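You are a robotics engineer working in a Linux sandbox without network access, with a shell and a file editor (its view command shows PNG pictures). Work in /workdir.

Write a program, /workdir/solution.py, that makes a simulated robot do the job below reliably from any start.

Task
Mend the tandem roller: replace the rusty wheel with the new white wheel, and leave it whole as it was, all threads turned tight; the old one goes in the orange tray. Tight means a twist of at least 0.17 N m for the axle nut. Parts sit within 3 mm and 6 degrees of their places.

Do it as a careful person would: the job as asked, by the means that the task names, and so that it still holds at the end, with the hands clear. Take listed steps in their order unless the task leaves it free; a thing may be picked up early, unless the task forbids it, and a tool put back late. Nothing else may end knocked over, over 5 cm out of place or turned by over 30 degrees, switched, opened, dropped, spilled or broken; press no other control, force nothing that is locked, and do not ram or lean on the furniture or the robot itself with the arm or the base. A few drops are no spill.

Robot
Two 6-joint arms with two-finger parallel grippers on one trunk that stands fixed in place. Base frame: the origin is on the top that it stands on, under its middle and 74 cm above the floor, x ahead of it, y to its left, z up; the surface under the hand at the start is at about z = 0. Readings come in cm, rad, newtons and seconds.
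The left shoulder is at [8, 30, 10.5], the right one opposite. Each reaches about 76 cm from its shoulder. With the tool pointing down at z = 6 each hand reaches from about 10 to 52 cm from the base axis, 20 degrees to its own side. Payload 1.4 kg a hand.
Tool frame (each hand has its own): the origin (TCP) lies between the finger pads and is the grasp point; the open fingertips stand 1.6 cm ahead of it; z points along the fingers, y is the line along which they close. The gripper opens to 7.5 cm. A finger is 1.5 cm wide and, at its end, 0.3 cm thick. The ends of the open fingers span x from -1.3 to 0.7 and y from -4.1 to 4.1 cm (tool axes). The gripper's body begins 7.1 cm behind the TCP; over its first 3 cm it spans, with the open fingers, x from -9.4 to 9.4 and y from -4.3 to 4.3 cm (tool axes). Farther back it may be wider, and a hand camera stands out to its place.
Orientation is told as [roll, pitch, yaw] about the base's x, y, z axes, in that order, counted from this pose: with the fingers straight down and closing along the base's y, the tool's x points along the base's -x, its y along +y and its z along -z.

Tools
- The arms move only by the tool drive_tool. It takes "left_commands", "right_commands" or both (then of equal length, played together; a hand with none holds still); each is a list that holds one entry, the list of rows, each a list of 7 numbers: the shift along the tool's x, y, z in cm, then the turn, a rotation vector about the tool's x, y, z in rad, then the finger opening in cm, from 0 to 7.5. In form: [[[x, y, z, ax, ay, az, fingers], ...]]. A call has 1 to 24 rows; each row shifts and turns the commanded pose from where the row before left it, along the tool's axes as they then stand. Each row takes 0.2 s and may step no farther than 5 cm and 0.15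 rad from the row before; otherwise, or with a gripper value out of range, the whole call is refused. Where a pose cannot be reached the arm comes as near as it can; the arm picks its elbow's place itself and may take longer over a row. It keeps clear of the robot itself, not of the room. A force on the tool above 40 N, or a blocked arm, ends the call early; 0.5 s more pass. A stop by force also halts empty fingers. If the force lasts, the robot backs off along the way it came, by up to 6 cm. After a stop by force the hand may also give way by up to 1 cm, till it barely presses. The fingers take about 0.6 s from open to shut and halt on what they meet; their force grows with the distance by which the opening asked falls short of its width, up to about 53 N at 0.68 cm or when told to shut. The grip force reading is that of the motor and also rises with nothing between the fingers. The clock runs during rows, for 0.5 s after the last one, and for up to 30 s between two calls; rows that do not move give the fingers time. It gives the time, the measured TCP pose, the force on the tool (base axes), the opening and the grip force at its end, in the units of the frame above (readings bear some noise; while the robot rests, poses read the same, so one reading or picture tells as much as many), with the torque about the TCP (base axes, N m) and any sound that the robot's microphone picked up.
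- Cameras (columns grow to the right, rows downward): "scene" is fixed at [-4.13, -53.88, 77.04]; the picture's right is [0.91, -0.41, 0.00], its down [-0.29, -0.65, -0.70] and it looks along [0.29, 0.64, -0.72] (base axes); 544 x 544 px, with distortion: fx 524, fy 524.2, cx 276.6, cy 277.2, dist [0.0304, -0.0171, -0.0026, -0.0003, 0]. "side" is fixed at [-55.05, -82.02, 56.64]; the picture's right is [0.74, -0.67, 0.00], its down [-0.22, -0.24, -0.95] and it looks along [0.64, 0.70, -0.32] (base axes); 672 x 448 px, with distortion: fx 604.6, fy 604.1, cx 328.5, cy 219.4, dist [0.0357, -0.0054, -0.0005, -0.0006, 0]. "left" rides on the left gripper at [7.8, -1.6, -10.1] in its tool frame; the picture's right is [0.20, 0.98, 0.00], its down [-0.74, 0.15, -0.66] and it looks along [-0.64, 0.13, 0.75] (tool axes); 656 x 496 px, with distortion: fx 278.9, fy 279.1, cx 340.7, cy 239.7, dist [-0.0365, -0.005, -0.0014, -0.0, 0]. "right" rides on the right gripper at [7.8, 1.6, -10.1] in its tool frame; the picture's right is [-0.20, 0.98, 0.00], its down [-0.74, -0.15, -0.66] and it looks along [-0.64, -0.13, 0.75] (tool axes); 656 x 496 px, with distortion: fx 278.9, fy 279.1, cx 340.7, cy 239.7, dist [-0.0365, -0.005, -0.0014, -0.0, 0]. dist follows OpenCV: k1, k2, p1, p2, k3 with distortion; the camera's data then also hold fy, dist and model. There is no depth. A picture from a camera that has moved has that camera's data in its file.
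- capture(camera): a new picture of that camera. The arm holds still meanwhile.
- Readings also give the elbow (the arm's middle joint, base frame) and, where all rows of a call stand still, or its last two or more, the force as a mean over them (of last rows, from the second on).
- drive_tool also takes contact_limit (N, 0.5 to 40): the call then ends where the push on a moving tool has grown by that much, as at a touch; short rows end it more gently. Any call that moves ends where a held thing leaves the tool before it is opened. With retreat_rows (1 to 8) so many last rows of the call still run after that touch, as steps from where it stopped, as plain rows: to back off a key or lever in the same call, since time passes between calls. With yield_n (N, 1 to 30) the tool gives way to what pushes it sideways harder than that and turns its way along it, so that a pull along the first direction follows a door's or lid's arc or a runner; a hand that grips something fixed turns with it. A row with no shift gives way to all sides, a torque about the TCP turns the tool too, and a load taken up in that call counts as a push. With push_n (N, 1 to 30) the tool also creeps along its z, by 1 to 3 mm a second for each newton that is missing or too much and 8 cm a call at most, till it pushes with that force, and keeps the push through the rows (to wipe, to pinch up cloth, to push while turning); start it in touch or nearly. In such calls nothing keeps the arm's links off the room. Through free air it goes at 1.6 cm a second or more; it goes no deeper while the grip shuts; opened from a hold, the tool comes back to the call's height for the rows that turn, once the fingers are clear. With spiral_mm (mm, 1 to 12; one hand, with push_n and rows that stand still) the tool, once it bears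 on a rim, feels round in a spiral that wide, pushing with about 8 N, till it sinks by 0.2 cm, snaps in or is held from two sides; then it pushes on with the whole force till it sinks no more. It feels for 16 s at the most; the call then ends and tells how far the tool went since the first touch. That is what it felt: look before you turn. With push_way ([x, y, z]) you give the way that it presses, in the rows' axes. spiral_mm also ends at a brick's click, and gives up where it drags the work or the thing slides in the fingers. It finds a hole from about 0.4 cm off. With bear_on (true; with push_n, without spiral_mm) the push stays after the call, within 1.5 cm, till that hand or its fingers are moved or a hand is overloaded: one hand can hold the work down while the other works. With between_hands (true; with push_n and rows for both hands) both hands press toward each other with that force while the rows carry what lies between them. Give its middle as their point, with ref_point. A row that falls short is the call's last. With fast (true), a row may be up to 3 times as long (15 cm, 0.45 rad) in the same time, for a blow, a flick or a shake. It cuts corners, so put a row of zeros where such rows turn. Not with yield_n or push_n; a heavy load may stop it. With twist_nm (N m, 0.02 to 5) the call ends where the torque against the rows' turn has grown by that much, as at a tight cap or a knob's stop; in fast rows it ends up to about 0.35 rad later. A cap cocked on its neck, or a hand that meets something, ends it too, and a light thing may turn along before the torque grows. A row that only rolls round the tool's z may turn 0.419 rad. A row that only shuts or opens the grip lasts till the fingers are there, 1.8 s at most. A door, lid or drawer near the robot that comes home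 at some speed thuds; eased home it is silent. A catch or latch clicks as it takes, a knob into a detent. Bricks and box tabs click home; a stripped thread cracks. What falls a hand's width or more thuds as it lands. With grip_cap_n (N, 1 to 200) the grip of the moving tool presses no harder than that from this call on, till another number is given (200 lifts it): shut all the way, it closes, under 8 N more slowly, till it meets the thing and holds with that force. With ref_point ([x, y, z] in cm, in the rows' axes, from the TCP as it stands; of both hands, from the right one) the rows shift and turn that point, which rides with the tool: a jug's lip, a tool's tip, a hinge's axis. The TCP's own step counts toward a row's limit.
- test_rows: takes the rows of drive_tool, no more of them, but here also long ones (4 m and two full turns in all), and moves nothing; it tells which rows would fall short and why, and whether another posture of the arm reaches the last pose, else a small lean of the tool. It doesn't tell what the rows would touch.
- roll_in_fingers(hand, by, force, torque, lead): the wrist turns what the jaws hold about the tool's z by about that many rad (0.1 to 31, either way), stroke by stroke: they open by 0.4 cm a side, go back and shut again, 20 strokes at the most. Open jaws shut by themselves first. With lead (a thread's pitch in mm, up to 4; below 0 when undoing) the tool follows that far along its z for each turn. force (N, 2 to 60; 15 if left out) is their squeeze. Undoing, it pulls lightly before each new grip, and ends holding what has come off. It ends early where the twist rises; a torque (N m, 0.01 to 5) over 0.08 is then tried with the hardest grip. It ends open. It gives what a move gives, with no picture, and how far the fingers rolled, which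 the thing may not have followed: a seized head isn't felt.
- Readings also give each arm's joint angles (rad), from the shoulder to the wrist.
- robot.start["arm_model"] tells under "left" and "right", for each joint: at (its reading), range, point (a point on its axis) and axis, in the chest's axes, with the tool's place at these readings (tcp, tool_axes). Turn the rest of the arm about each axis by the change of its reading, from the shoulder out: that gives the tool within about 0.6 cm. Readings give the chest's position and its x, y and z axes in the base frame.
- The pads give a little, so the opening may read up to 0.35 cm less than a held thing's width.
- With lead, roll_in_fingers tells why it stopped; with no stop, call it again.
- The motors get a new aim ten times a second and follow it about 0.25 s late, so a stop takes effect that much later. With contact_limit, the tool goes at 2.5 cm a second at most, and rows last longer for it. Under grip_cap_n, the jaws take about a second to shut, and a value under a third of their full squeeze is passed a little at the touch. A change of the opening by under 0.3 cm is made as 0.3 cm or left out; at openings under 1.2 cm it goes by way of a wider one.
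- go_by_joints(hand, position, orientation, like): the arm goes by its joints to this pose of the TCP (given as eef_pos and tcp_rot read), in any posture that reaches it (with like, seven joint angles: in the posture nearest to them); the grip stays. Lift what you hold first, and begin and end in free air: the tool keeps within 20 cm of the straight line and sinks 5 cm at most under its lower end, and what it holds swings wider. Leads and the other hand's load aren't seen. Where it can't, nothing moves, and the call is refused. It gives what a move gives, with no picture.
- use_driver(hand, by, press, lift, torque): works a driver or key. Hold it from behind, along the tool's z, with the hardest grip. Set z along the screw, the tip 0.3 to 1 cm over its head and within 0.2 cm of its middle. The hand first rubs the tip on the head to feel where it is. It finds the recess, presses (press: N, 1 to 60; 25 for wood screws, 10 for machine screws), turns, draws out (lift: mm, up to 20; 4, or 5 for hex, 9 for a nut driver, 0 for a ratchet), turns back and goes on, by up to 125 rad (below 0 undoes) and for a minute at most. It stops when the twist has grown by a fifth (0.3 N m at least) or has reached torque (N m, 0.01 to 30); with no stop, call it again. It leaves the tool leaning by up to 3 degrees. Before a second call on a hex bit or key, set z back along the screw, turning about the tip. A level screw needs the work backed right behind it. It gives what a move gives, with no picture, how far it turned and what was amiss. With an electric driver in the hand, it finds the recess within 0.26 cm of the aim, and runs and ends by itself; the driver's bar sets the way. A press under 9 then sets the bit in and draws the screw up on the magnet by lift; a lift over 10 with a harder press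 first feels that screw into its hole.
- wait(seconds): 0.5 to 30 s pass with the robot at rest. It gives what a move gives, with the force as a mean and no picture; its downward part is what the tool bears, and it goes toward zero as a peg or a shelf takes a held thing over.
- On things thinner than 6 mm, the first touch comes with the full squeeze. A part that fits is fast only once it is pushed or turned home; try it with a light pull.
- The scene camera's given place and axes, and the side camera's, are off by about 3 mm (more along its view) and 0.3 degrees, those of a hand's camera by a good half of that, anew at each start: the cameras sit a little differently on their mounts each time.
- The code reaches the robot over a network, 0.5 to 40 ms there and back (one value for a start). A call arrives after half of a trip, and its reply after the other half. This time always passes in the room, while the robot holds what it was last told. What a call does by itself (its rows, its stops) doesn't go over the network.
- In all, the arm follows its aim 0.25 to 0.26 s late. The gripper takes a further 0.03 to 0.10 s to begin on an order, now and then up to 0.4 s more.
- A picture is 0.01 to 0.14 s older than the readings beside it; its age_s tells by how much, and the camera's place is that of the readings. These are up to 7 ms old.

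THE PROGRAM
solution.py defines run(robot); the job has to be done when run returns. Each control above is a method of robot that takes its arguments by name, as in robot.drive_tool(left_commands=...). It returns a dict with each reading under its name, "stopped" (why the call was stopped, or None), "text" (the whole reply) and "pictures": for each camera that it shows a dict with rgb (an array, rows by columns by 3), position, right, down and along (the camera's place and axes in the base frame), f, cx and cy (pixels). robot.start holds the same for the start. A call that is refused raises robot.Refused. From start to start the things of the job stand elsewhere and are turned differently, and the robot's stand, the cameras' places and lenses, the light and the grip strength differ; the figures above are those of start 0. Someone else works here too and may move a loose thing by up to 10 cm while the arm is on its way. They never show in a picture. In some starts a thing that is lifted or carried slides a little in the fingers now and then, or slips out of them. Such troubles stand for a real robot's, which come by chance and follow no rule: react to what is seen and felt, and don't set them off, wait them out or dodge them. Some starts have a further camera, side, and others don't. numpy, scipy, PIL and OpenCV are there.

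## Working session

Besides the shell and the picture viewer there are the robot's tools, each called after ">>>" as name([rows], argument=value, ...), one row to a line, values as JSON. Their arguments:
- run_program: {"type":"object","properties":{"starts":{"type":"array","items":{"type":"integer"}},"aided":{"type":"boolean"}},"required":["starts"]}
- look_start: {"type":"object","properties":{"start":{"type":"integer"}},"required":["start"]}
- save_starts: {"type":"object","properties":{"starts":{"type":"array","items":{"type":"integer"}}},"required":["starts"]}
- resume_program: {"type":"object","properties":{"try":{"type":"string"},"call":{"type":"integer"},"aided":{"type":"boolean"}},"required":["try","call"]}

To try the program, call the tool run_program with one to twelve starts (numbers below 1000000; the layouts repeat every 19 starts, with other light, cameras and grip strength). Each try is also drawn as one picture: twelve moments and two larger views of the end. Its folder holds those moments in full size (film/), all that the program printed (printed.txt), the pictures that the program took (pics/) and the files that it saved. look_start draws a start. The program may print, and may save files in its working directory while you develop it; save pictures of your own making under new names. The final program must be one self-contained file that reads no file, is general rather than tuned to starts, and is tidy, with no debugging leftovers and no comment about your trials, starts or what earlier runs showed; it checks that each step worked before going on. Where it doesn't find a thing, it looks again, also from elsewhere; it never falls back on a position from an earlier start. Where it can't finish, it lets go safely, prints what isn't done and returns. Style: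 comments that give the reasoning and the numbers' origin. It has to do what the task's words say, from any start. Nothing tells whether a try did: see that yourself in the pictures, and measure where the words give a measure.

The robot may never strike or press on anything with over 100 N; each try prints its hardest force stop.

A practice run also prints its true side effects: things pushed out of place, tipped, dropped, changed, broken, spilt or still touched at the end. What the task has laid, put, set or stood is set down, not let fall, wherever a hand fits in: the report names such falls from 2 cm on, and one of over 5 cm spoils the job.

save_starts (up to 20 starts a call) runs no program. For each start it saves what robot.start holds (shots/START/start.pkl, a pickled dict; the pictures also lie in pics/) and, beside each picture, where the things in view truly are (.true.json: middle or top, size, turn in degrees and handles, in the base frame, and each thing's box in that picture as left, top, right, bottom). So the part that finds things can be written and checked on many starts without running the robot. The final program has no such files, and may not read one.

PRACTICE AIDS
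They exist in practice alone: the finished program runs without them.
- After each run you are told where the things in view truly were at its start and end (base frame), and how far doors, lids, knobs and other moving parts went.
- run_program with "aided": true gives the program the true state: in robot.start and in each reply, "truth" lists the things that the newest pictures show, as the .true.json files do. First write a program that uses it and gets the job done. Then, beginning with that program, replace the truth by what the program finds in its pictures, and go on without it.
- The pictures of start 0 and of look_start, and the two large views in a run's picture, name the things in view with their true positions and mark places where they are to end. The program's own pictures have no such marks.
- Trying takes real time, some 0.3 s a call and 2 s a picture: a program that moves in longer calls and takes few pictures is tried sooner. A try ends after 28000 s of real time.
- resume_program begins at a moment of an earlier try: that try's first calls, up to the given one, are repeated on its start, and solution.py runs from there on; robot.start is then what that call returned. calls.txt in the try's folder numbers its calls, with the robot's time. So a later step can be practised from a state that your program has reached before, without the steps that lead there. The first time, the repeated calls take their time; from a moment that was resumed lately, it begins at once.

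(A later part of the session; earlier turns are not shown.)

```bash
cd /workdir; for s in 209 212 214 215; do echo "## $s"; grep -E "DROP |PRINT" runs/035_start$s/log.txt | grep -v DROPPED | cut -c1-110 | uniq -f2 | tail -7;  tail -60 runs/035_start$s/log.txt | grep -E "side plate [0-9]|go |look" | tail -7 | cut -c1-160; done
```

```text
## 209
[41 112s] DROP axle nut [-2.31  4.    5.66]
[133 292s] DROP axle nut [-4.99 -6.63  3.81]
[159 327s] DROP axle nut [ -9.56 -10.42   2.69]
[248 451s] DROP side plate [-4.54  2.82  4.48]
[256 461s] PRINT Trouble: no hand can take the side plate as it lies.
[274 504s] PRINT FAILED lift the side plate off Trouble('no hand can take the side plate as it lies')
[268 487s]    seen77 side plate 119 0.82 [-8.54  2.88 -0.05] tilt 0.5 yaw -3.8 0.99 true [-8.5  2.8  0. ] tilt 0 yaw -94.0
[268 487s]    seen396 side plate 123 0.85 [-8.57  2.88  0.02] tilt 0.1 yaw -3.6 0.99 true [-8.5  2.8  0. ] tilt 0 yaw -94.0
[270 495s] go left [-10.17   5.4    9.  ] -57 tilt 0
[272 496s] look left 130 0.95 corr [-0.02  0.01  0.01] [ 0.1 -0.   0.1] at [-10.18   5.35   9.03] yaw -57 tilt 0.0 w 7.51
[272 496s]    seen1 side plate 122 0.85 [-8.53  2.88 -0.07] tilt 0.6 yaw -3.8 0.99 true [-8.5  2.8  0. ] tilt 0 yaw -94.0
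[272 496s]    seen77 side plate 123 0.85 [-8.53  2.88 -0.07] tilt 0.6 yaw -3.8 0.99 true [-8.5  2.8  0. ] tilt 0 yaw -94.0
[272 496s]    seen396 side plate 124 0.86 [-8.57  2.88  0.01] tilt 0.1 yaw -3.6 0.99 true [-8.5  2.8  0. ] tilt 0 yaw -94.0
## 212
[43 112s] DROP axle nut [-0.69  3.56  5.68]
[56 132s] PRINT Trouble: no hand can take the axle nut as it lies.
[79 163s] DROP axle nut [-9.05  3.6   2.33]
[176 352s] DROP rusty wheel [ 0.06 -9.56  4.8 ]
[242 431s] DROP side plate [-11.41  -8.68   1.76]
[253 449s] PRINT Trouble: no hand can take the side plate as it lies.
[271 469s] PRINT FAILED put the side plate back Trouble('no hand can take the side plate as it lies')
[265 462s] look right 49 0.94 corr [ 0.02 -0.02  0.01] [-0.1 -0.   0. ] at [-12.7  -11.2    8.94] yaw 55 tilt 0.2 w 7.5
[265 462s]    seen1 side plate 139 0.95 [-10.94  -8.71  -0.06] tilt 0.7 yaw -0.4 0.96 true [-11.   -8.7   0. ] tilt 0 yaw -91.0
[265 462s]    seen77 side plate 139 0.95 [-10.94  -8.71  -0.06] tilt 0.7 yaw -0.4 0.96 true [-11.   -8.7   0. ] tilt 0 yaw -91.0
[267 465s] go right [-12.68 -11.15   9.  ] 55 tilt 0
[269 466s] look right 54 0.95 corr [0.05 0.   0.03] [ 0.  -0.1 -0. ] at [-12.64 -11.13   8.95] yaw 55 tilt 0.0 w 7.5
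[269 466s]    seen1 side plate 136 0.93 [-10.94  -8.71  -0.04] tilt 0.9 yaw -0.5 0.95 true [-11.   -8.7   0. ] tilt 0 yaw -91.0
[269 466s]    seen77 side plate 136 0.93 [-10.94  -8.71  -0.04] tilt 0.9 yaw -0.5 0.95 true [-11.   -8.7   0. ] tilt 0 yaw -91.0
## 214
[100 249s] DROP axle nut [-3.02 -3.25  5.15]
[217 435s] DROP side plate [-12.99   6.26   2.31]
[245 478s] DROP rusty wheel [  0.13 -10.79   4.82]
[268 506s] DROP rusty wheel [ -0.08 -20.34   3.84]
[318 560s] DROP side plate [-8.02  4.    3.29]
[326 569s] PRINT Trouble: no hand can take the side plate as it lies.
[344 612s] PRINT FAILED put the side plate back Trouble('no hand can take the side plate as it lies')
[338 595s]    seen77 side plate 94 0.63 [-6.78  3.05 -0.36] tilt 1.2 yaw 1.6 0.93 true [-7.2  4.3  0. ] tilt 23 yaw -89.0
[338 595s]    seen396 side plate 124 0.82 [-7.63  4.26  1.41] tilt 19.4 yaw 1.3 0.99 true [-7.2  4.3  0. ] tilt 23 yaw -89.0
[340 603s] go left [-9.06  6.79  9.  ] -60 tilt 0
[342 604s] look left 96 0.76 corr [ 0.03  0.04 -0.01] [-0.  -0.   0.1] at [-9.1   6.88  8.94] yaw -60 tilt 0.3 w 7.48
[342 604s]    seen1 side plate 124 0.82 [-7.65  4.27  1.47] tilt 19.6 yaw 1.4 0.99 true [-7.2  4.3  0. ] tilt 23 yaw -89.0
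[342 604s]    NOT77 side plate 85 0.57 [-6.73  2.2  -0.4 ] tilt 0.6 yaw 1.8 0.93 true [-7.2  4.3  0. ] tilt 23 yaw -89.0
[342 604s]    seen396 side plate 127 0.84 [-7.66  4.27  1.49] tilt 19.7 yaw 1.4 0.99 true [-7.2  4.3  0. ] tilt 23 yaw -89.0
## 215
[41 113s] DROP axle nut [-5.41  0.48  3.66]
[90 185s] DROP axle nut [-10.61  -4.67   2.3 ]
[142 308s] DROP axle nut [-2.18 -5.53  4.9 ]
[165 339s] DROP axle nut [-15.1    3.88   3.71]
[250 455s] DROP side plate [-3.8   1.24  5.02]
[258 465s] PRINT Trouble: no hand can take the side plate as it lies.
[276 505s] PRINT FAILED lift the side plate off Trouble('no hand can take the side plate as it lies')
[270 488s]    seen77 side plate 119 0.82 [-7.5   1.24  0.  ] tilt 1.0 yaw 0.4 0.98 true [-7.5  1.3  0. ] tilt 0 yaw -90.0
[270 488s]    seen396 side plate 118 0.81 [-7.52  1.23  0.05] tilt 0.8 yaw 0.5 0.98 true [-7.5  1.3  0. ] tilt 0 yaw -90.0
[272 496s] go left [-9.23  3.69  9.  ] -55 tilt 0
[274 497s] look left 103 0.75 corr [-0.1  -0.08  0.03] [ 0.1 -0.1 -0.3] at [-9.24  3.62  9.03] yaw -55 tilt 0.0 w 7.5
[274 497s]    seen1 side plate 119 0.81 [-7.51  1.24  0.03] tilt 0.8 yaw 0.4 0.98 true [-7.5  1.3  0. ] tilt 0 yaw -90.0
[274 497s]    seen77 side plate 120 0.82 [-7.51  1.24  0.03] tilt 0.7 yaw 0.4 0.98 true [-7.5  1.3  0. ] tilt 0 yaw -90.0
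[274 497s]    seen396 side plate 120 0.82 [-7.53  1.23  0.08] tilt 0.6 yaw 0.6 0.98 true [-7.5  1.3  0. ] tilt 0 yaw -90.0
```

```bash
cd /workdir && wc -l src/p/*.py && cat src/p/1_geometry.py src/p/3_things.py
```

```text
   99 src/p/1_geometry.py
  306 src/p/2_vision.py
  126 src/p/3_things.py
  305 src/p/4_arm.py
  779 src/p/5_job.py
 1615 total
"""Mend a tandem roller: swap its rusty wheel for the spare white one.

The thumb nuts come off and go on the table, then the side plate; the rusty wheel goes in the tray,
the spare on its stud; plate and nuts go back, and the nuts are tightened.

The motors' readings are degrees off, while the parts fit within a millimetre or two. So the roller,
which is bolted down, serves as a gauge: each picture from a hand that shows it corrects that arm's
model, and a held part is measured in the same picture. Lengths are in cm, angles in rad.
"""
from contextlib import suppress

import cv2
import numpy as np
from scipy.spatial.transform import Rotation

X, Y, Z = np.eye(3)


class Trouble(Exception):
    """A step did not work out."""


# ---------------------------------------------------------------------------------------- geometry

def turn(vector):
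    """Rotation matrix of a rotation vector."""
    return cv2.Rodrigues(np.asarray(vector, float))[0]


def turn_vector(matrix):
    return Rotation.from_matrix(matrix).as_rotvec()


def unit(v):
    return v / np.maximum(np.linalg.norm(v, axis=-1, keepdims=True), 1e-12)


def wrap(angle):
    return (angle + np.pi) % (2 * np.pi) - np.pi


class Pose:
    """A rigid frame: position p and axes R (columns). Calling it takes points out of the frame."""

    def __init__(self, p=(0, 0, 0), R=np.eye(3)):
        self.p, self.R = np.array(p, float), np.array(R, float)

    def __mul__(self, other):
        return Pose(self.p + self.R @ other.p, self.R @ other.R)

    def __call__(self, points):
        return np.asarray(points, float) @ self.R.T + self.p

    @property
    def inv(self):
        return Pose(-self.R.T @ self.p, self.R.T)

    @property
    def yaw(self):
        """Heading of the y axis, which stays level both in a lying part and in a pitched hand."""
        return np.arctan2(-self.R[0, 1], self.R[1, 1])

    @property
    def tilt(self):
        return np.arccos(min(1.0, abs(self.R[2, 2])))

    def moved(self, shift=(0, 0, 0), spin=(0, 0, 0)):
        """Shifted, and turned about its own origin, both in the outer axes."""
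        return Pose(self.p + shift, turn(spin) @ self.R)

    def gap(self, other):
        """The shift and spin that lead from this pose to the other."""
        return np.r_[other.p - self.p, turn_vector(other.R @ self.R.T)]

    def apart(self, other):
        """Distance as seen from above."""
        return np.hypot(*(other.p - self.p)[:2])


def level(p, yaw=0.0):
    return Pose(p, turn(Z * yaw))


class Solid:
    """An upright prism: a rectangle round (x, y), grown by a radius, up to a height."""

    def __init__(self, x=0.0, y=0.0, half=(0, 0), radius=0.0, top=0.0):
        self.middle, self.half, self.radius, self.top = np.array([x, y]), np.array(half), radius, top

    def distance(self, points):
        """Level distance from the wall, below 0 inside."""
        d = np.abs(points[..., :2] - self.middle) - self.half
        return np.linalg.norm(np.maximum(d, 0), axis=-1) + np.minimum(d.max(-1), 0) - self.radius


def grid(xs, ys, z=0.0):
    return np.stack(np.broadcast_arrays(xs[:, None], ys[None, :], z), -1)


# -------------------------------------------------------------------------------------- the things
# All sizes are the parts' own, measured in close pictures. A thing's origin lies in its underside.

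STUD_Y = 3.6  # the studs stand at y = -3.6 and 3.6 in the roller's frame
STUD_TOP = 4.55
WHEEL_SEAT, PLATE_SEAT, NUT_SEAT = 1.6, 3.3, 3.6  # heights of the mounted parts' undersides
THREAD_START = 4.2  # a loose nut sinks to here over the stud's plain tip
LEAD = 0.1  # M6


class Thing:
    pose = None
    lost = False  # it has fallen or gone, so pose is only a guess
    middle, tumbles = np.zeros(3), []  # the ways in which it may lie after a fall: (tilt, rise of its middle)
    round = False
    yard = 0.8  # width of the band round it that must look like its ground
    least = 0.35  # the score from which a sighting is worth a closer look


class Stand(Thing):
    """The robot's own trunk and the feet of its arms."""
    name, pose = "stand", Pose()
    solids = [Solid(radius=6.5, top=9), Solid(radius=4.5, top=99)] + [
        solid for y in (-30, 30) for solid in (Solid(5, y, (3.5, 10), top=0.6), Solid(6, y, radius=4.5, top=14))]


class Roller(Thing):
    """The fixed part: black base, back plate with spacers and studs, blue clamps."""
    name, face, extent, least = "roller", 1.5, 13.5, 0.1
    base = Solid(0.5, 0, (5, 12.5), top=1.3)
    clamps = [Solid(0.7, y, (0.9, 1.5), top=2.4) for y in (-10.7, 10.7)]
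    solids = [base, Solid(0.7, 0, (2.1, 10.2), top=1.5)] + clamps + [
        solid for side in (-1, 1) for solid in (Solid(0.7, side * 7.8, (2.1, 0.7), top=PLATE_SEAT),
                                                Solid(0, side * STUD_Y, radius=0.3, top=STUD_TOP))]
    flips = [Pose(), level((1.2, 0, 0), np.pi)]  # turned round, its outline comes to lie nearly on itself
    marks = [("dark", True, [base], -1.6, -0.2), ("blue", True, clamps, -9, 0)]

    def outline(self, eye):
        """Only edges that stay the same while the roller is taken apart."""
        clamps = [(np.array([-0.2, y - 1.49, 1.7]), np.array([1.58, y + 1.49, 1.95])) for y in (-10.72, 10.72)]
        mounted = [((-1.6, -8.7, 1.6), (3.0, 8.7, 3.7)), ((2.3, -1.8, 3.0), (3.0, 1.8, 5.0)),
                   ((-2.5, -6.1, 1.6), (2.5, 6.1, 3.3)), ((-1.3, -4.9, 3.6), (1.3, 4.9, 5.0))]
        back = box_outline((-1.39, -10.19, 1.4), (2.77, 10.19, 1.5), eye, -LIGHTER, 0.25)
        grey = np.vstack([box_outline((-4.5, -12.49, 0.1), (5.43, 12.49, 1.13), eye, LIGHTER, 0.5),
                          back[np.abs(back[:, 1]) > 8.7]])
        grey = unhidden(grey, eye, [(low - (0.2, 0.2, 0.5), high + (0.2, 0.2, 0.1)) for low, high in clamps])
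        return unhidden(np.vstack([grey] + [box_outline(*clamp, eye, -BLUER, 0.3) for clamp in clamps]), eye, mounted)

    def seat(self, side, height):
        return self.pose * Pose((0, side * STUD_Y, height))


class Tray(Thing):
    name, colour, face, extent, yard, floor = "orange tray", "orange", 1.5, 9.6, 3.0, 0.4
    solids = [Solid(half=(7.5, 6), top=floor)] + [
        solid for side in (-1, 1) for solid in (Solid(side * 7.25, 0, (0.25, 6), top=3),
                                                Solid(0, side * 5.75, (7.5, 0.25), top=3))]
    marks = [(colour, True, solids[:1], -3, -0.3)]

    def outline(self, eye):
        return box_outline((-7.5, -6.0, 0.0), (7.5, 6.0, 3.0), eye, GREYER, 0.5, 1.0)

    def seat(self):
        return level((*self.pose.p[:2], self.floor))

    def holds(self, pose):
        return self.pose is not None and self.solids[0].distance(self.pose.inv(pose.p)) < -2 and pose.p[2] < 1


class Nut(Thing):
    """width is what the fingers close on, tips where their ends go, play how far they open beyond it."""
    name, colour, face, extent, round = "axle nut", "brass", 1.0, 1.2, True
    width, tips, play = 2.4, (0, 0, 0.3), 1.4
    pitch = 0.0  # of the hand that turns it
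    solids = [Solid(radius=1.2, top=1.3)]
    marks = [(colour, True, solids, -9, -0.2)]
    middle, tumbles = Z * 0.85, [(0.45, 0.2), (np.pi / 2, 0.35), (np.pi, -0.4)]
    hull = np.vstack([circle((0, 0, z), radius, ANYHOW, 12)[:, :3] for z, radius in ((0, 0.7), (0.39, 1.2), (1.3, 1.2))])

    def outline(self, eye):
        """The knurl, midway between its crests and roots, stands on a narrow collar 0.4 cm high."""
        knurl, collar = (1.157, 0.39, 1.3), (0.7, 0.0, 0.39)
        hole = circle((0, 0, 1.3 * (eye[2] > 0)), 0.325, ANYHOW, 16)
        return np.vstack([off_cylinder(cylinder_outline(*knurl, eye, GREYER, 40), eye, *collar),
                          off_cylinder(cylinder_outline(*collar, eye, GREYER, 24), eye, 1.3, 0.35, 1.4),
                          hole[:16 * (abs(unit(eye)[2]) > 0.45)]])


class Wheel(Thing):
    face, extent, round = 1.6, 2.4, True
    width, tips, play = 4.8, (0, 0, 0.2), 1.5
    solids = [Solid(radius=2.4, top=1.6)]
    middle, tumbles = Z * 0.8, [(0.3, 0.6), (0.7, 1.2), (np.pi / 2, 1.6)]
    hull = np.vstack([circle((0, 0, z), radius, ANYHOW, 16)[:, :3] for z, radius in ((0, 1.2), (0, 2.4), (1.6, 2.4))])

    def __init__(self, colour):
        self.name, self.colour = {"white": ("new white wheel", "grey"), "rust": ("rusty wheel", "rust")}[colour]
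        self.marks = [(colour, True, self.solids, -1.1, -0.3), (colour, False, self.solids, -9, -1.45)]

    def outline(self, eye):
        """The face toward the eye, with its rim and the bearing's black seal; from the side, the other rim too."""
        near = 1.6 * (eye[2] > 0.8)
        squarely = abs(unit(eye)[2])
        rim, other = (circle((0, 0, z), 2.39, ANYHOW, 48) for z in (near, 1.6 - near))
        seal = np.vstack([circle((0, 0, near), 1.04, REDDER, 24), circle((0, 0, near), 0.76, -REDDER, 16)])
        return broadside(np.vstack([rim, other[facing(other, eye) & (squarely < 0.5)], seal[:40 * (squarely > 0.3)]]), eye)


class Plate(Thing):
    """The side plate, held by its upright tab. Its origin is midway between its holes."""
    name, colour, face, extent = "side plate", "grey", 0.3, 9.0
    width, tips, play = 0.38, (2.61, 0, 0.5), 1.8
    solids = [Solid(0.7, 0, (2.1, 8.5), top=0.3), Solid(2.61, 0, (0.19, 1.7), top=1.6)]
    marks = [(colour, True, solids[:1], -9, -0.3)]
    middle, tumbles = X * 0.7, [(0.15, 0.5), (0.35, 0.7), (0.7, 1.2)]
    hull = grid(np.linspace(-1.4, 2.8, 4), np.linspace(-8.5, 8.5, 13)).reshape(-1, 3)

    def outline(self, eye):
        above = eye * Z + (0.7, 0, 0)  # from here only upper edges are seen
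        face = np.vstack([box_outline((-1.4, -8.5, 0.3), (2.8, 8.5, 0.3), above, ANYHOW, 0.35, 0.5)]
                         + [circle((0, y, 0.3), 0.37, ANYHOW, 14) for y in (-STUD_Y, STUD_Y)])
        tab = (2.42, -1.7, 1.6), (2.8, 1.7, 1.6)
        return np.vstack([unhidden(face, eye, [((2.35, -1.8, 0.0), (2.9, 1.8, 1.7))]),
                          box_outline(*tab, above, ANYHOW, 0.3, 0.05)])
```

```bash
cd /workdir && cat src/p/4_arm.py
```

```text
# ---------------------------------------------------------------------------------------- the arms

DOWN = np.diag([-1.0, 1.0, -1.0])  # the tool's axes at roll, pitch and yaw 0
TIPS = 1.6  # the fingertips ahead of the TCP
# Friction holds each joint still until its aim is this far off (rad); measured as the lag of slow moves.
STICK = np.array([6.0, 18.0, 17.0, 9.5, 9.0, 10.0]) / 1000
# Points on one finger, a wedge with a flat front and a sloping back; y counts from its inner face.
FINGER = np.array([(0.56, 0, 1.6), (0.56, 0.35, 1.6), (-0.6, 0, 1.6), (-0.6, 0.35, 1.6), (-1.2, 0.45, 0.9),
                   (-1.9, 0.5, 0.1), (-2.6, 0.6, -0.7), (-3.4, 0.8, -1.6), (-4.2, 1.0, -2.5), (0.56, 0.55, 0.3),
                   (0.56, 0.8, -1.3), (0.56, 2.5, -6.2), (0.56, 2.5, -8), (0.56, 0.3, -8), (-4.6, 0.2, -6),
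                   (-4.6, 2.5, -6)])
BODY = grid(np.array([-9.4, 0, 9.4]), np.array([-4.3, 0, 4.3]), -7.1).reshape(-1, 3)


def pointing_down(yaw, pitch=0.0):
    return turn(Z * yaw) @ turn(Y * pitch) @ DOWN


def fingers(width):
    return [(FINGER + Y * width / 2) * (1, side, 1) for side in (-1, 1)]


def finger_outline(width):
    """The dark fingers' edges as the hand's own camera sees them."""
    rows = []
    for side in (-1, 1):
        def at(x, y, z):
            return x, side * (width / 2 + y), z
        rows += [line(at(0.56, 0.342, 1.2), at(0.563, 0.713, -0.9), side * Y, LIGHTER, 0.2),
                 line(at(0.59, 0.985, -1.8), at(0.597, 2.232, -4.8), side * Y, LIGHTER, 0.25),
                 line(at(-0.86, -0.011, 1.2), at(-4.178, 0.168, -2.5), -side * Y, LIGHTER, 0.35),
                 line(at(0.56, 0.08, 1.474), at(0.56, 0.2, 1.474), Z, LIGHTER, 0.04)]
    return np.vstack(rows)


class Arm:
    """Moves a hand to true poses.

    q are the motors' angles and aim the angles that they are told; the rows sent are the steps between
    the tool poses of successive aims. The true pose is that of q plus each joint's offset.
    """

    def __init__(self, robot, side):
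        self.robot, self.side = robot, side
        model, chest = robot.start["arm_model"][side], np.array(robot.start["chest position"])
        self.used = [i for i, axis in enumerate(model["axis"]) if np.any(axis)]
        self.rest, self.limits, self.pivots, axes = (np.array(model[key])[self.used]
                                                     for key in ("at", "range", "point", "axis"))
        self.pivots, self.axes = self.pivots + chest, unit(axes)
        u, _, vt = np.linalg.svd(np.array(model["tool_axes"]).T)
        self.tool = Pose(np.array(model["tcp"]) + chest, u @ vt)
        self.offsets, self.shift, self.trim, self.fixes = np.zeros(6), np.zeros(3), np.zeros(6), []
        self.bracket = (10, -2 * np.sign(self.pivots[0][1]), -10)  # the camera's far end in the hand
        self.mount, self.table = None, None  # the camera's pose in the hand, and how it sees the table
        self.part, self.held = None, None  # what the hand holds, and its pose in the hand
        self.opening = self.told = 7.5
        self.goal, self.mishaps = None, []  # where it was last sent, and the like for moves that ended badly
        self.read(robot.start)
        self.aim = self.q
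        self.lag = np.array([-STICK, STICK])  # how far short of its aim each joint rests after going down, up
        self.home = self.pose

    # The model.

    def chain(self, q):
        """The tool's pose at these angles, its Jacobian, and where the joints are."""
        link, pivots, axes = Pose(), [], []
        for pivot, axis, angle in zip(self.pivots, self.axes, q - self.rest):
            pivots.append(link(pivot))
            axes.append(link.R @ axis)
            R = turn(axis * angle)
            link = link * Pose(pivot - R @ pivot, R)
        tool = link * self.tool
        return tool, np.vstack([np.cross(axes, tool.p - pivots).T, np.transpose(axes)]), pivots

    def solve(self, goal, q):
        for _ in range(25):
            tool, jacobian, _ = self.chain(q)
            gap = tool.gap(goal)
            if np.abs(gap).max() < 2e-4:
                return q
            step = np.linalg.lstsq(jacobian, gap, rcond=None)[0]
            q = q + step * min(1.0, 0.5 / np.abs(step).max())
        return None

    def bearing(self, point):
        return np.arctan2(*(point - self.pivots[0])[1::-1])

    def joints_for(self, goal):
        """The motors' angles, elbow up, that truly put the tool at goal, or None."""
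        bearing = self.bearing(goal.p)
        seed = np.array([bearing * self.axes[0, 2], 0.5, 1.4, 1.25, 1.57,
                         wrap(goal.yaw - bearing) * np.sign(self.axes[5, 2])])
        q = self.solve(goal.moved(-self.trim[:3], -self.trim[3:]), seed)
        return None if q is None else q - self.offsets

    def spare(self, q):
        return -1.0 if q is None else min((q - self.limits[:, 0]).min(), (self.limits[:, 1] - q).min())

    def room(self, goal):
        """How far the joint nearest to its end would be from it at goal; below 0 if out of reach.

        Fingers, wrist and camera must also keep off the arm's own foot and the trunk, by the distances at which
        the robot stops by itself, and off the other arm; there 30 cm count as one rad.
        """
        x, y, _ = goal([(0, 0, 0), (-4.4, 0, -13), self.bracket]).T
        foot = self.pivots[0]
        gaps = np.r_[np.hypot(x - foot[0], y - foot[1]) - (10, 12.5, 6), np.hypot(x, y) - (9, 10.5, 6),
                     x[0] - 5, 15 + y[0] * np.sign(foot[1])]
        return min(self.spare(self.joints_for(goal)), gaps.min() / 30)

    def posture(self, goal):
        """Like joints_for, but where the wrist cannot bend far enough the hand leans outward."""
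        outward = turn(Z * self.bearing(goal.p)) @ -Y
        for least in (0.02, -0.05):  # the second round lets an arm that stands at a joint's end get away
            for lean in np.arange(0, 0.7, 0.03):
                q = self.joints_for(goal.moved(spin=lean * outward))
                if self.spare(q) > least:
                    return q
        raise Trouble(f"the {self.side} hand cannot reach {goal.p.round()}")

    def read(self, reply):
        self.reply = reply
        self.read_pose = Pose(reply[self.side + "_eef_pos"],
                              Rotation.from_euler("xyz", reply[self.side + "_tcp_rot"]).as_matrix() @ DOWN)
        angles = np.array(reply[self.side + "_joint angles"])[self.used]
        q = self.solve(self.read_pose, angles)  # the pose is given with more digits than the angles
        self.q = angles if q is None else q
        self.width = reply[self.side + "_gripper_width"]
        self.torque = reply[self.side + "_wrist_torque"][2]

    @property
    def pose(self):
        return self.chain(self.q + self.offsets)[0].moved(self.trim[:3], self.trim[3:])

    def fix(self, true_pose):
        """Takes in a pose seen by the camera.

        The offsets (some 0.03 rad) and the roller's misplacement by the fixed camera (some 0.6 cm) are
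        fitted to the last sightings; trim is the rest, mostly backlash, so that the newest holds exactly.
        """
        self.fixes = self.fixes[-24:] + [(self.q, true_pose)]
        weight = 1 / np.array([0.12] * 3 + [0.005] * 3)
        prior = 1 / np.array([0.03] * 6 + [0.6, 0.6, 0.1])
        for _ in range(2):
            rows, gaps = [np.diag(prior)], [-prior * np.r_[self.offsets, self.shift]]
            for q, seen in self.fixes:
                tool, jacobian, _ = self.chain(q + self.offsets)
                rows.append(weight[:, None] * np.hstack([jacobian, np.eye(6, 3)]))
                gaps.append(weight * tool.moved(self.shift).gap(seen))
            step = np.linalg.lstsq(np.vstack(rows), np.concatenate(gaps), rcond=None)[0]
            self.offsets, self.shift = self.offsets + step[:6], self.shift + step[6:]
        self.trim = self.chain(self.q + self.offsets)[0].gap(true_pose)

    # Moving.

    def send(self, aims, free=True, **options):
        """Sets the fingers to self.opening, then plays the aims. Gives the reason of a stop, or None.

        Each free move tells the lag of the joints that slid, which changes with posture and load.
        """
        steps = [(np.clip(aim, self.limits[:, 0] + 0.01, self.limits[:, 1] - 0.01), self.opening) for aim in aims]
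        if self.opening > self.told < self.width - 0.15:  # no more push before letting go, or the hand jumps
            steps = [(self.q, self.told), (self.q, self.opening)] + steps
        elif self.opening != self.told or not steps:
            steps = [(self.aim, self.opening)] + steps
        rows, tool, before = [], self.chain(self.aim)[0], self.q
        for aim, opening in steps:
            step, tool = tool.inv * self.chain(aim)[0], self.chain(aim)[0]
            rows.append([round(float(value), 9) for value in (*step.p, *turn_vector(step.R), opening)])
        try:
            self.read(self.robot.drive_tool(**{self.side + "_commands": [rows]}, fast=True, **options))
        except self.robot.Refused as refusal:
            raise Trouble(f"a move of the {self.side} hand was refused: {refusal}") from None
        self.aim, self.told = steps[-1]
        stop, short = self.reply["stopped"], "out of reach" in self.reply["text"]
        if stop or short:
            self.anchor()
        elif free:
            for lag, way in zip(self.lag, (-1, 1)):
                share = (self.aim - self.q) / (way * STICK)
                slid = ((self.q - before) * way > 0.004) & (share > 0.3) & (share < 1.8)
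                lag += 0.4 * slid * (self.aim - self.q - lag)
        if short:
            raise Trouble(f"a move of the {self.side} hand fell short")
        return stop

    def anchor(self):
        """A stop of either hand leaves both aims unknown; a move by the joints to where the arm is sets its own."""
        position, orientation, like = (self.reply[self.side + key] for key in ("_eef_pos", "_tcp_rot", "_joint angles"))
        self.aim = self.q
        with suppress(self.robot.Refused):
            self.read(self.robot.go_by_joints(hand=self.side, position=position, orientation=orientation, like=like))

    def aims_along(self, poses):
        """Aims through the poses, each joint led by its friction in the way that it goes."""
        path = [self.q]
        for q in map(self.posture, poses):  # extra steps keep the rows short where the posture changes much
            path += list(np.linspace(path[-1], q, int(np.abs(q - path[-1]).max() / 0.33) + 2)[1:])
        aims, lead = [], np.clip(self.aim - self.q, *self.lag)
        for a, b in zip(path, path[1:]):
            lead = np.clip(lead + 6 * (b - a), *self.lag)
            aims.append(b + lead)
        return aims + aims[-1:]  # a last row at rest lets the arm catch up

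    def between(self, here, goal, step):
        """Poses on the straight line, turning the way round that the last joint allows."""
        change = self.posture(goal) - self.posture(here)
        swing = change[5] * np.sign(self.axes[5, 2]) + change[0] * self.axes[0, 2]
        lean = turn_vector(goal.R @ (turn(Z * swing) @ here.R).T)
        # 0.1 rad a row leaves room for the lead within the limit of 0.15. A lean swings the fingers 25 cm below the wrist.
        bend = np.linalg.norm(lean)
        n = int(max(np.linalg.norm(goal.p - here.p) / step, 25 * bend / step, (abs(swing) + bend) / 0.1)) + 1
        return [Pose(here.p + s * (goal.p - here.p), turn(s * lean) @ turn(s * swing * Z) @ here.R)
                for s in np.arange(1, n + 1) / n]

    def follow(self, poses, free=True):
        aims = self.aims_along(poses)
        for i in range(0, len(aims), 22):  # a call takes 24 rows, and the fingers may need two
            stop = self.send(aims[i:i + 22], free and i + 22 >= len(aims))
            if stop:
                raise Trouble(f"the {self.side} hand {stop}")

    def travel(self, goal, step=1.0, free=True):
        self.follow(self.between(self.pose, goal, step), free)

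    def settle(self, goal, point=(0, 0, TIPS), within=(0.07, 0.12, 0.015, 0.03), tries=10):
        """Nudges the joints until that point of the hand is within (sideways, height, lean, twist) of goal.

        A joint that breaks loose jumps by about a fifth of STICK, so each nudge moves as few as will do
        and leaves the others resting well inside their friction. Gives the miss in units of within.
        """
        allowed = np.array(within)[[0, 0, 1, 2, 2, 3]]
        boost = np.zeros(6)
        for attempt in range(tries + 1):
            here = self.pose
            gap = (here * Pose(point)).gap(goal * Pose(point)) / allowed
            miss = max(np.hypot(*gap[:2]), abs(gap[2]), np.hypot(*gap[3:5]), abs(gap[5]))
            if miss < 1 or attempt == tries or np.abs(gap * allowed / (1.5, 1.5, 1.5, 0.3, 0.3, 0.6)).max() > 1:
                return miss  # the last: too far off for a nudge
            jacobian = self.chain(self.q + self.offsets)[1]
            jacobian[:3] += np.cross(jacobian[3:].T, here.R @ point).T
            jacobian = jacobian / allowed[:, None]
            scatter = ((jacobian * STICK * 0.2) ** 2).sum(0) + 0.02
            choices = []
            for choice in range(1, 64):
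                some, move = (choice >> np.arange(6)) & 1 > 0, np.zeros(6)
                move[some] = np.linalg.lstsq(jacobian[:, some], gap, rcond=None)[0]
                choices.append((((jacobian @ move - gap) ** 2).sum() + scatter[some].sum(), move))
            move = min(choices, key=lambda pair: pair[0])[1]
            way, before = np.sign(move), self.q
            boost *= way * boost > 0
            resting = np.clip(self.aim - self.q, *(0.6 * self.lag))
            moving = move + 0.9 * np.where(way < 0, *self.lag) + boost
            if self.send([self.q + np.where(way == 0, resting, moving)]):
                return np.inf
            stuck = (self.q - before) * way < np.minimum(0.0015, 0.5 * np.abs(move))
            boost = np.where(stuck, boost + way * 0.12 * STICK, 0)

    def roll(self, start, centre, by, rise=0.0, pull=0.0, free=False, **options):
        """Swings the hand from the pose start round the upright through centre, rising as it goes.

        pull lifts the aim by so much more at the end. Gives the reason of a stop, or None.
        """
        n = int(abs(by) / 0.25) + 1  # a whole stroke then fits in one call
        poses = [Pose(centre + Z * s * rise, turn(Z * s * by)) * start.moved(-centre) for s in np.arange(1, n + 1) / n]
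        aims = self.aims_along(poses + [poses[-1].moved(Z * pull)] * 2 * bool(pull))
        for k in range(n - 1):  # the wrist's motors trail the others' by about a third of a row
            aims[k] = aims[k] + (aims[k + 1] - aims[k]) * (0, 0, 0, 0.3, 0.3, 0.3)
        return self.send(aims, free, **options)

    def grips(self, part):
        """The pads give by up to 0.35 cm, but by little on the thin tab."""
        return max(part.width - 0.4, part.width / 2) < self.width < part.width + 0.2

    def jaws(self, opening):
        self.opening = opening
        self.send([], free=False)

    # Looking.

    def links(self):
        """The arm as sets of points whose hulls hold it: links 7 cm thick, and the hand."""
        cube = np.vstack([grid(*[np.array([-3.5, 3.5])] * 2, z).reshape(-1, 3) for z in (-3.5, 3.5)])
        joints = self.chain(self.q + self.offsets)[2] + [self.pose(-9 * Z)]
        return [np.vstack([a + cube, b + cube]) for a, b in zip(joints, joints[1:])] + [
            self.pose(points) for points in (*fingers(self.width), np.vstack([BODY, BODY - 6 * Z]))]

    def capture(self):
        view = View(self.robot.capture(camera=self.side)["pictures"][self.side])
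        if self.mount is None:
            # The camera sits some millimetres off its given place; the fingers in its picture tell how.
            given = self.read_pose.inv * view.pose
            fit = Fit(view, lambda eye: finger_outline(self.width), lambda x: given.moved(x).inv,
                      [0.3] * 3, (10, 6, 4, 3, 2))
            self.mount = given.moved(fit.x) if fit.share > 0.5 else given
            self.cal = (fit.x, fit.share)
        view.pose = self.pose * self.mount
        for finger in fingers(self.width):
            view.blank(self.mount.inv(finger))
        view.free[int(view.pixels(self.mount.inv((0, 0, -5.0)))[1]):] = 0  # the gripper's body
        view.table = view.table_colour() if self.table is None else self.table
        return view
```

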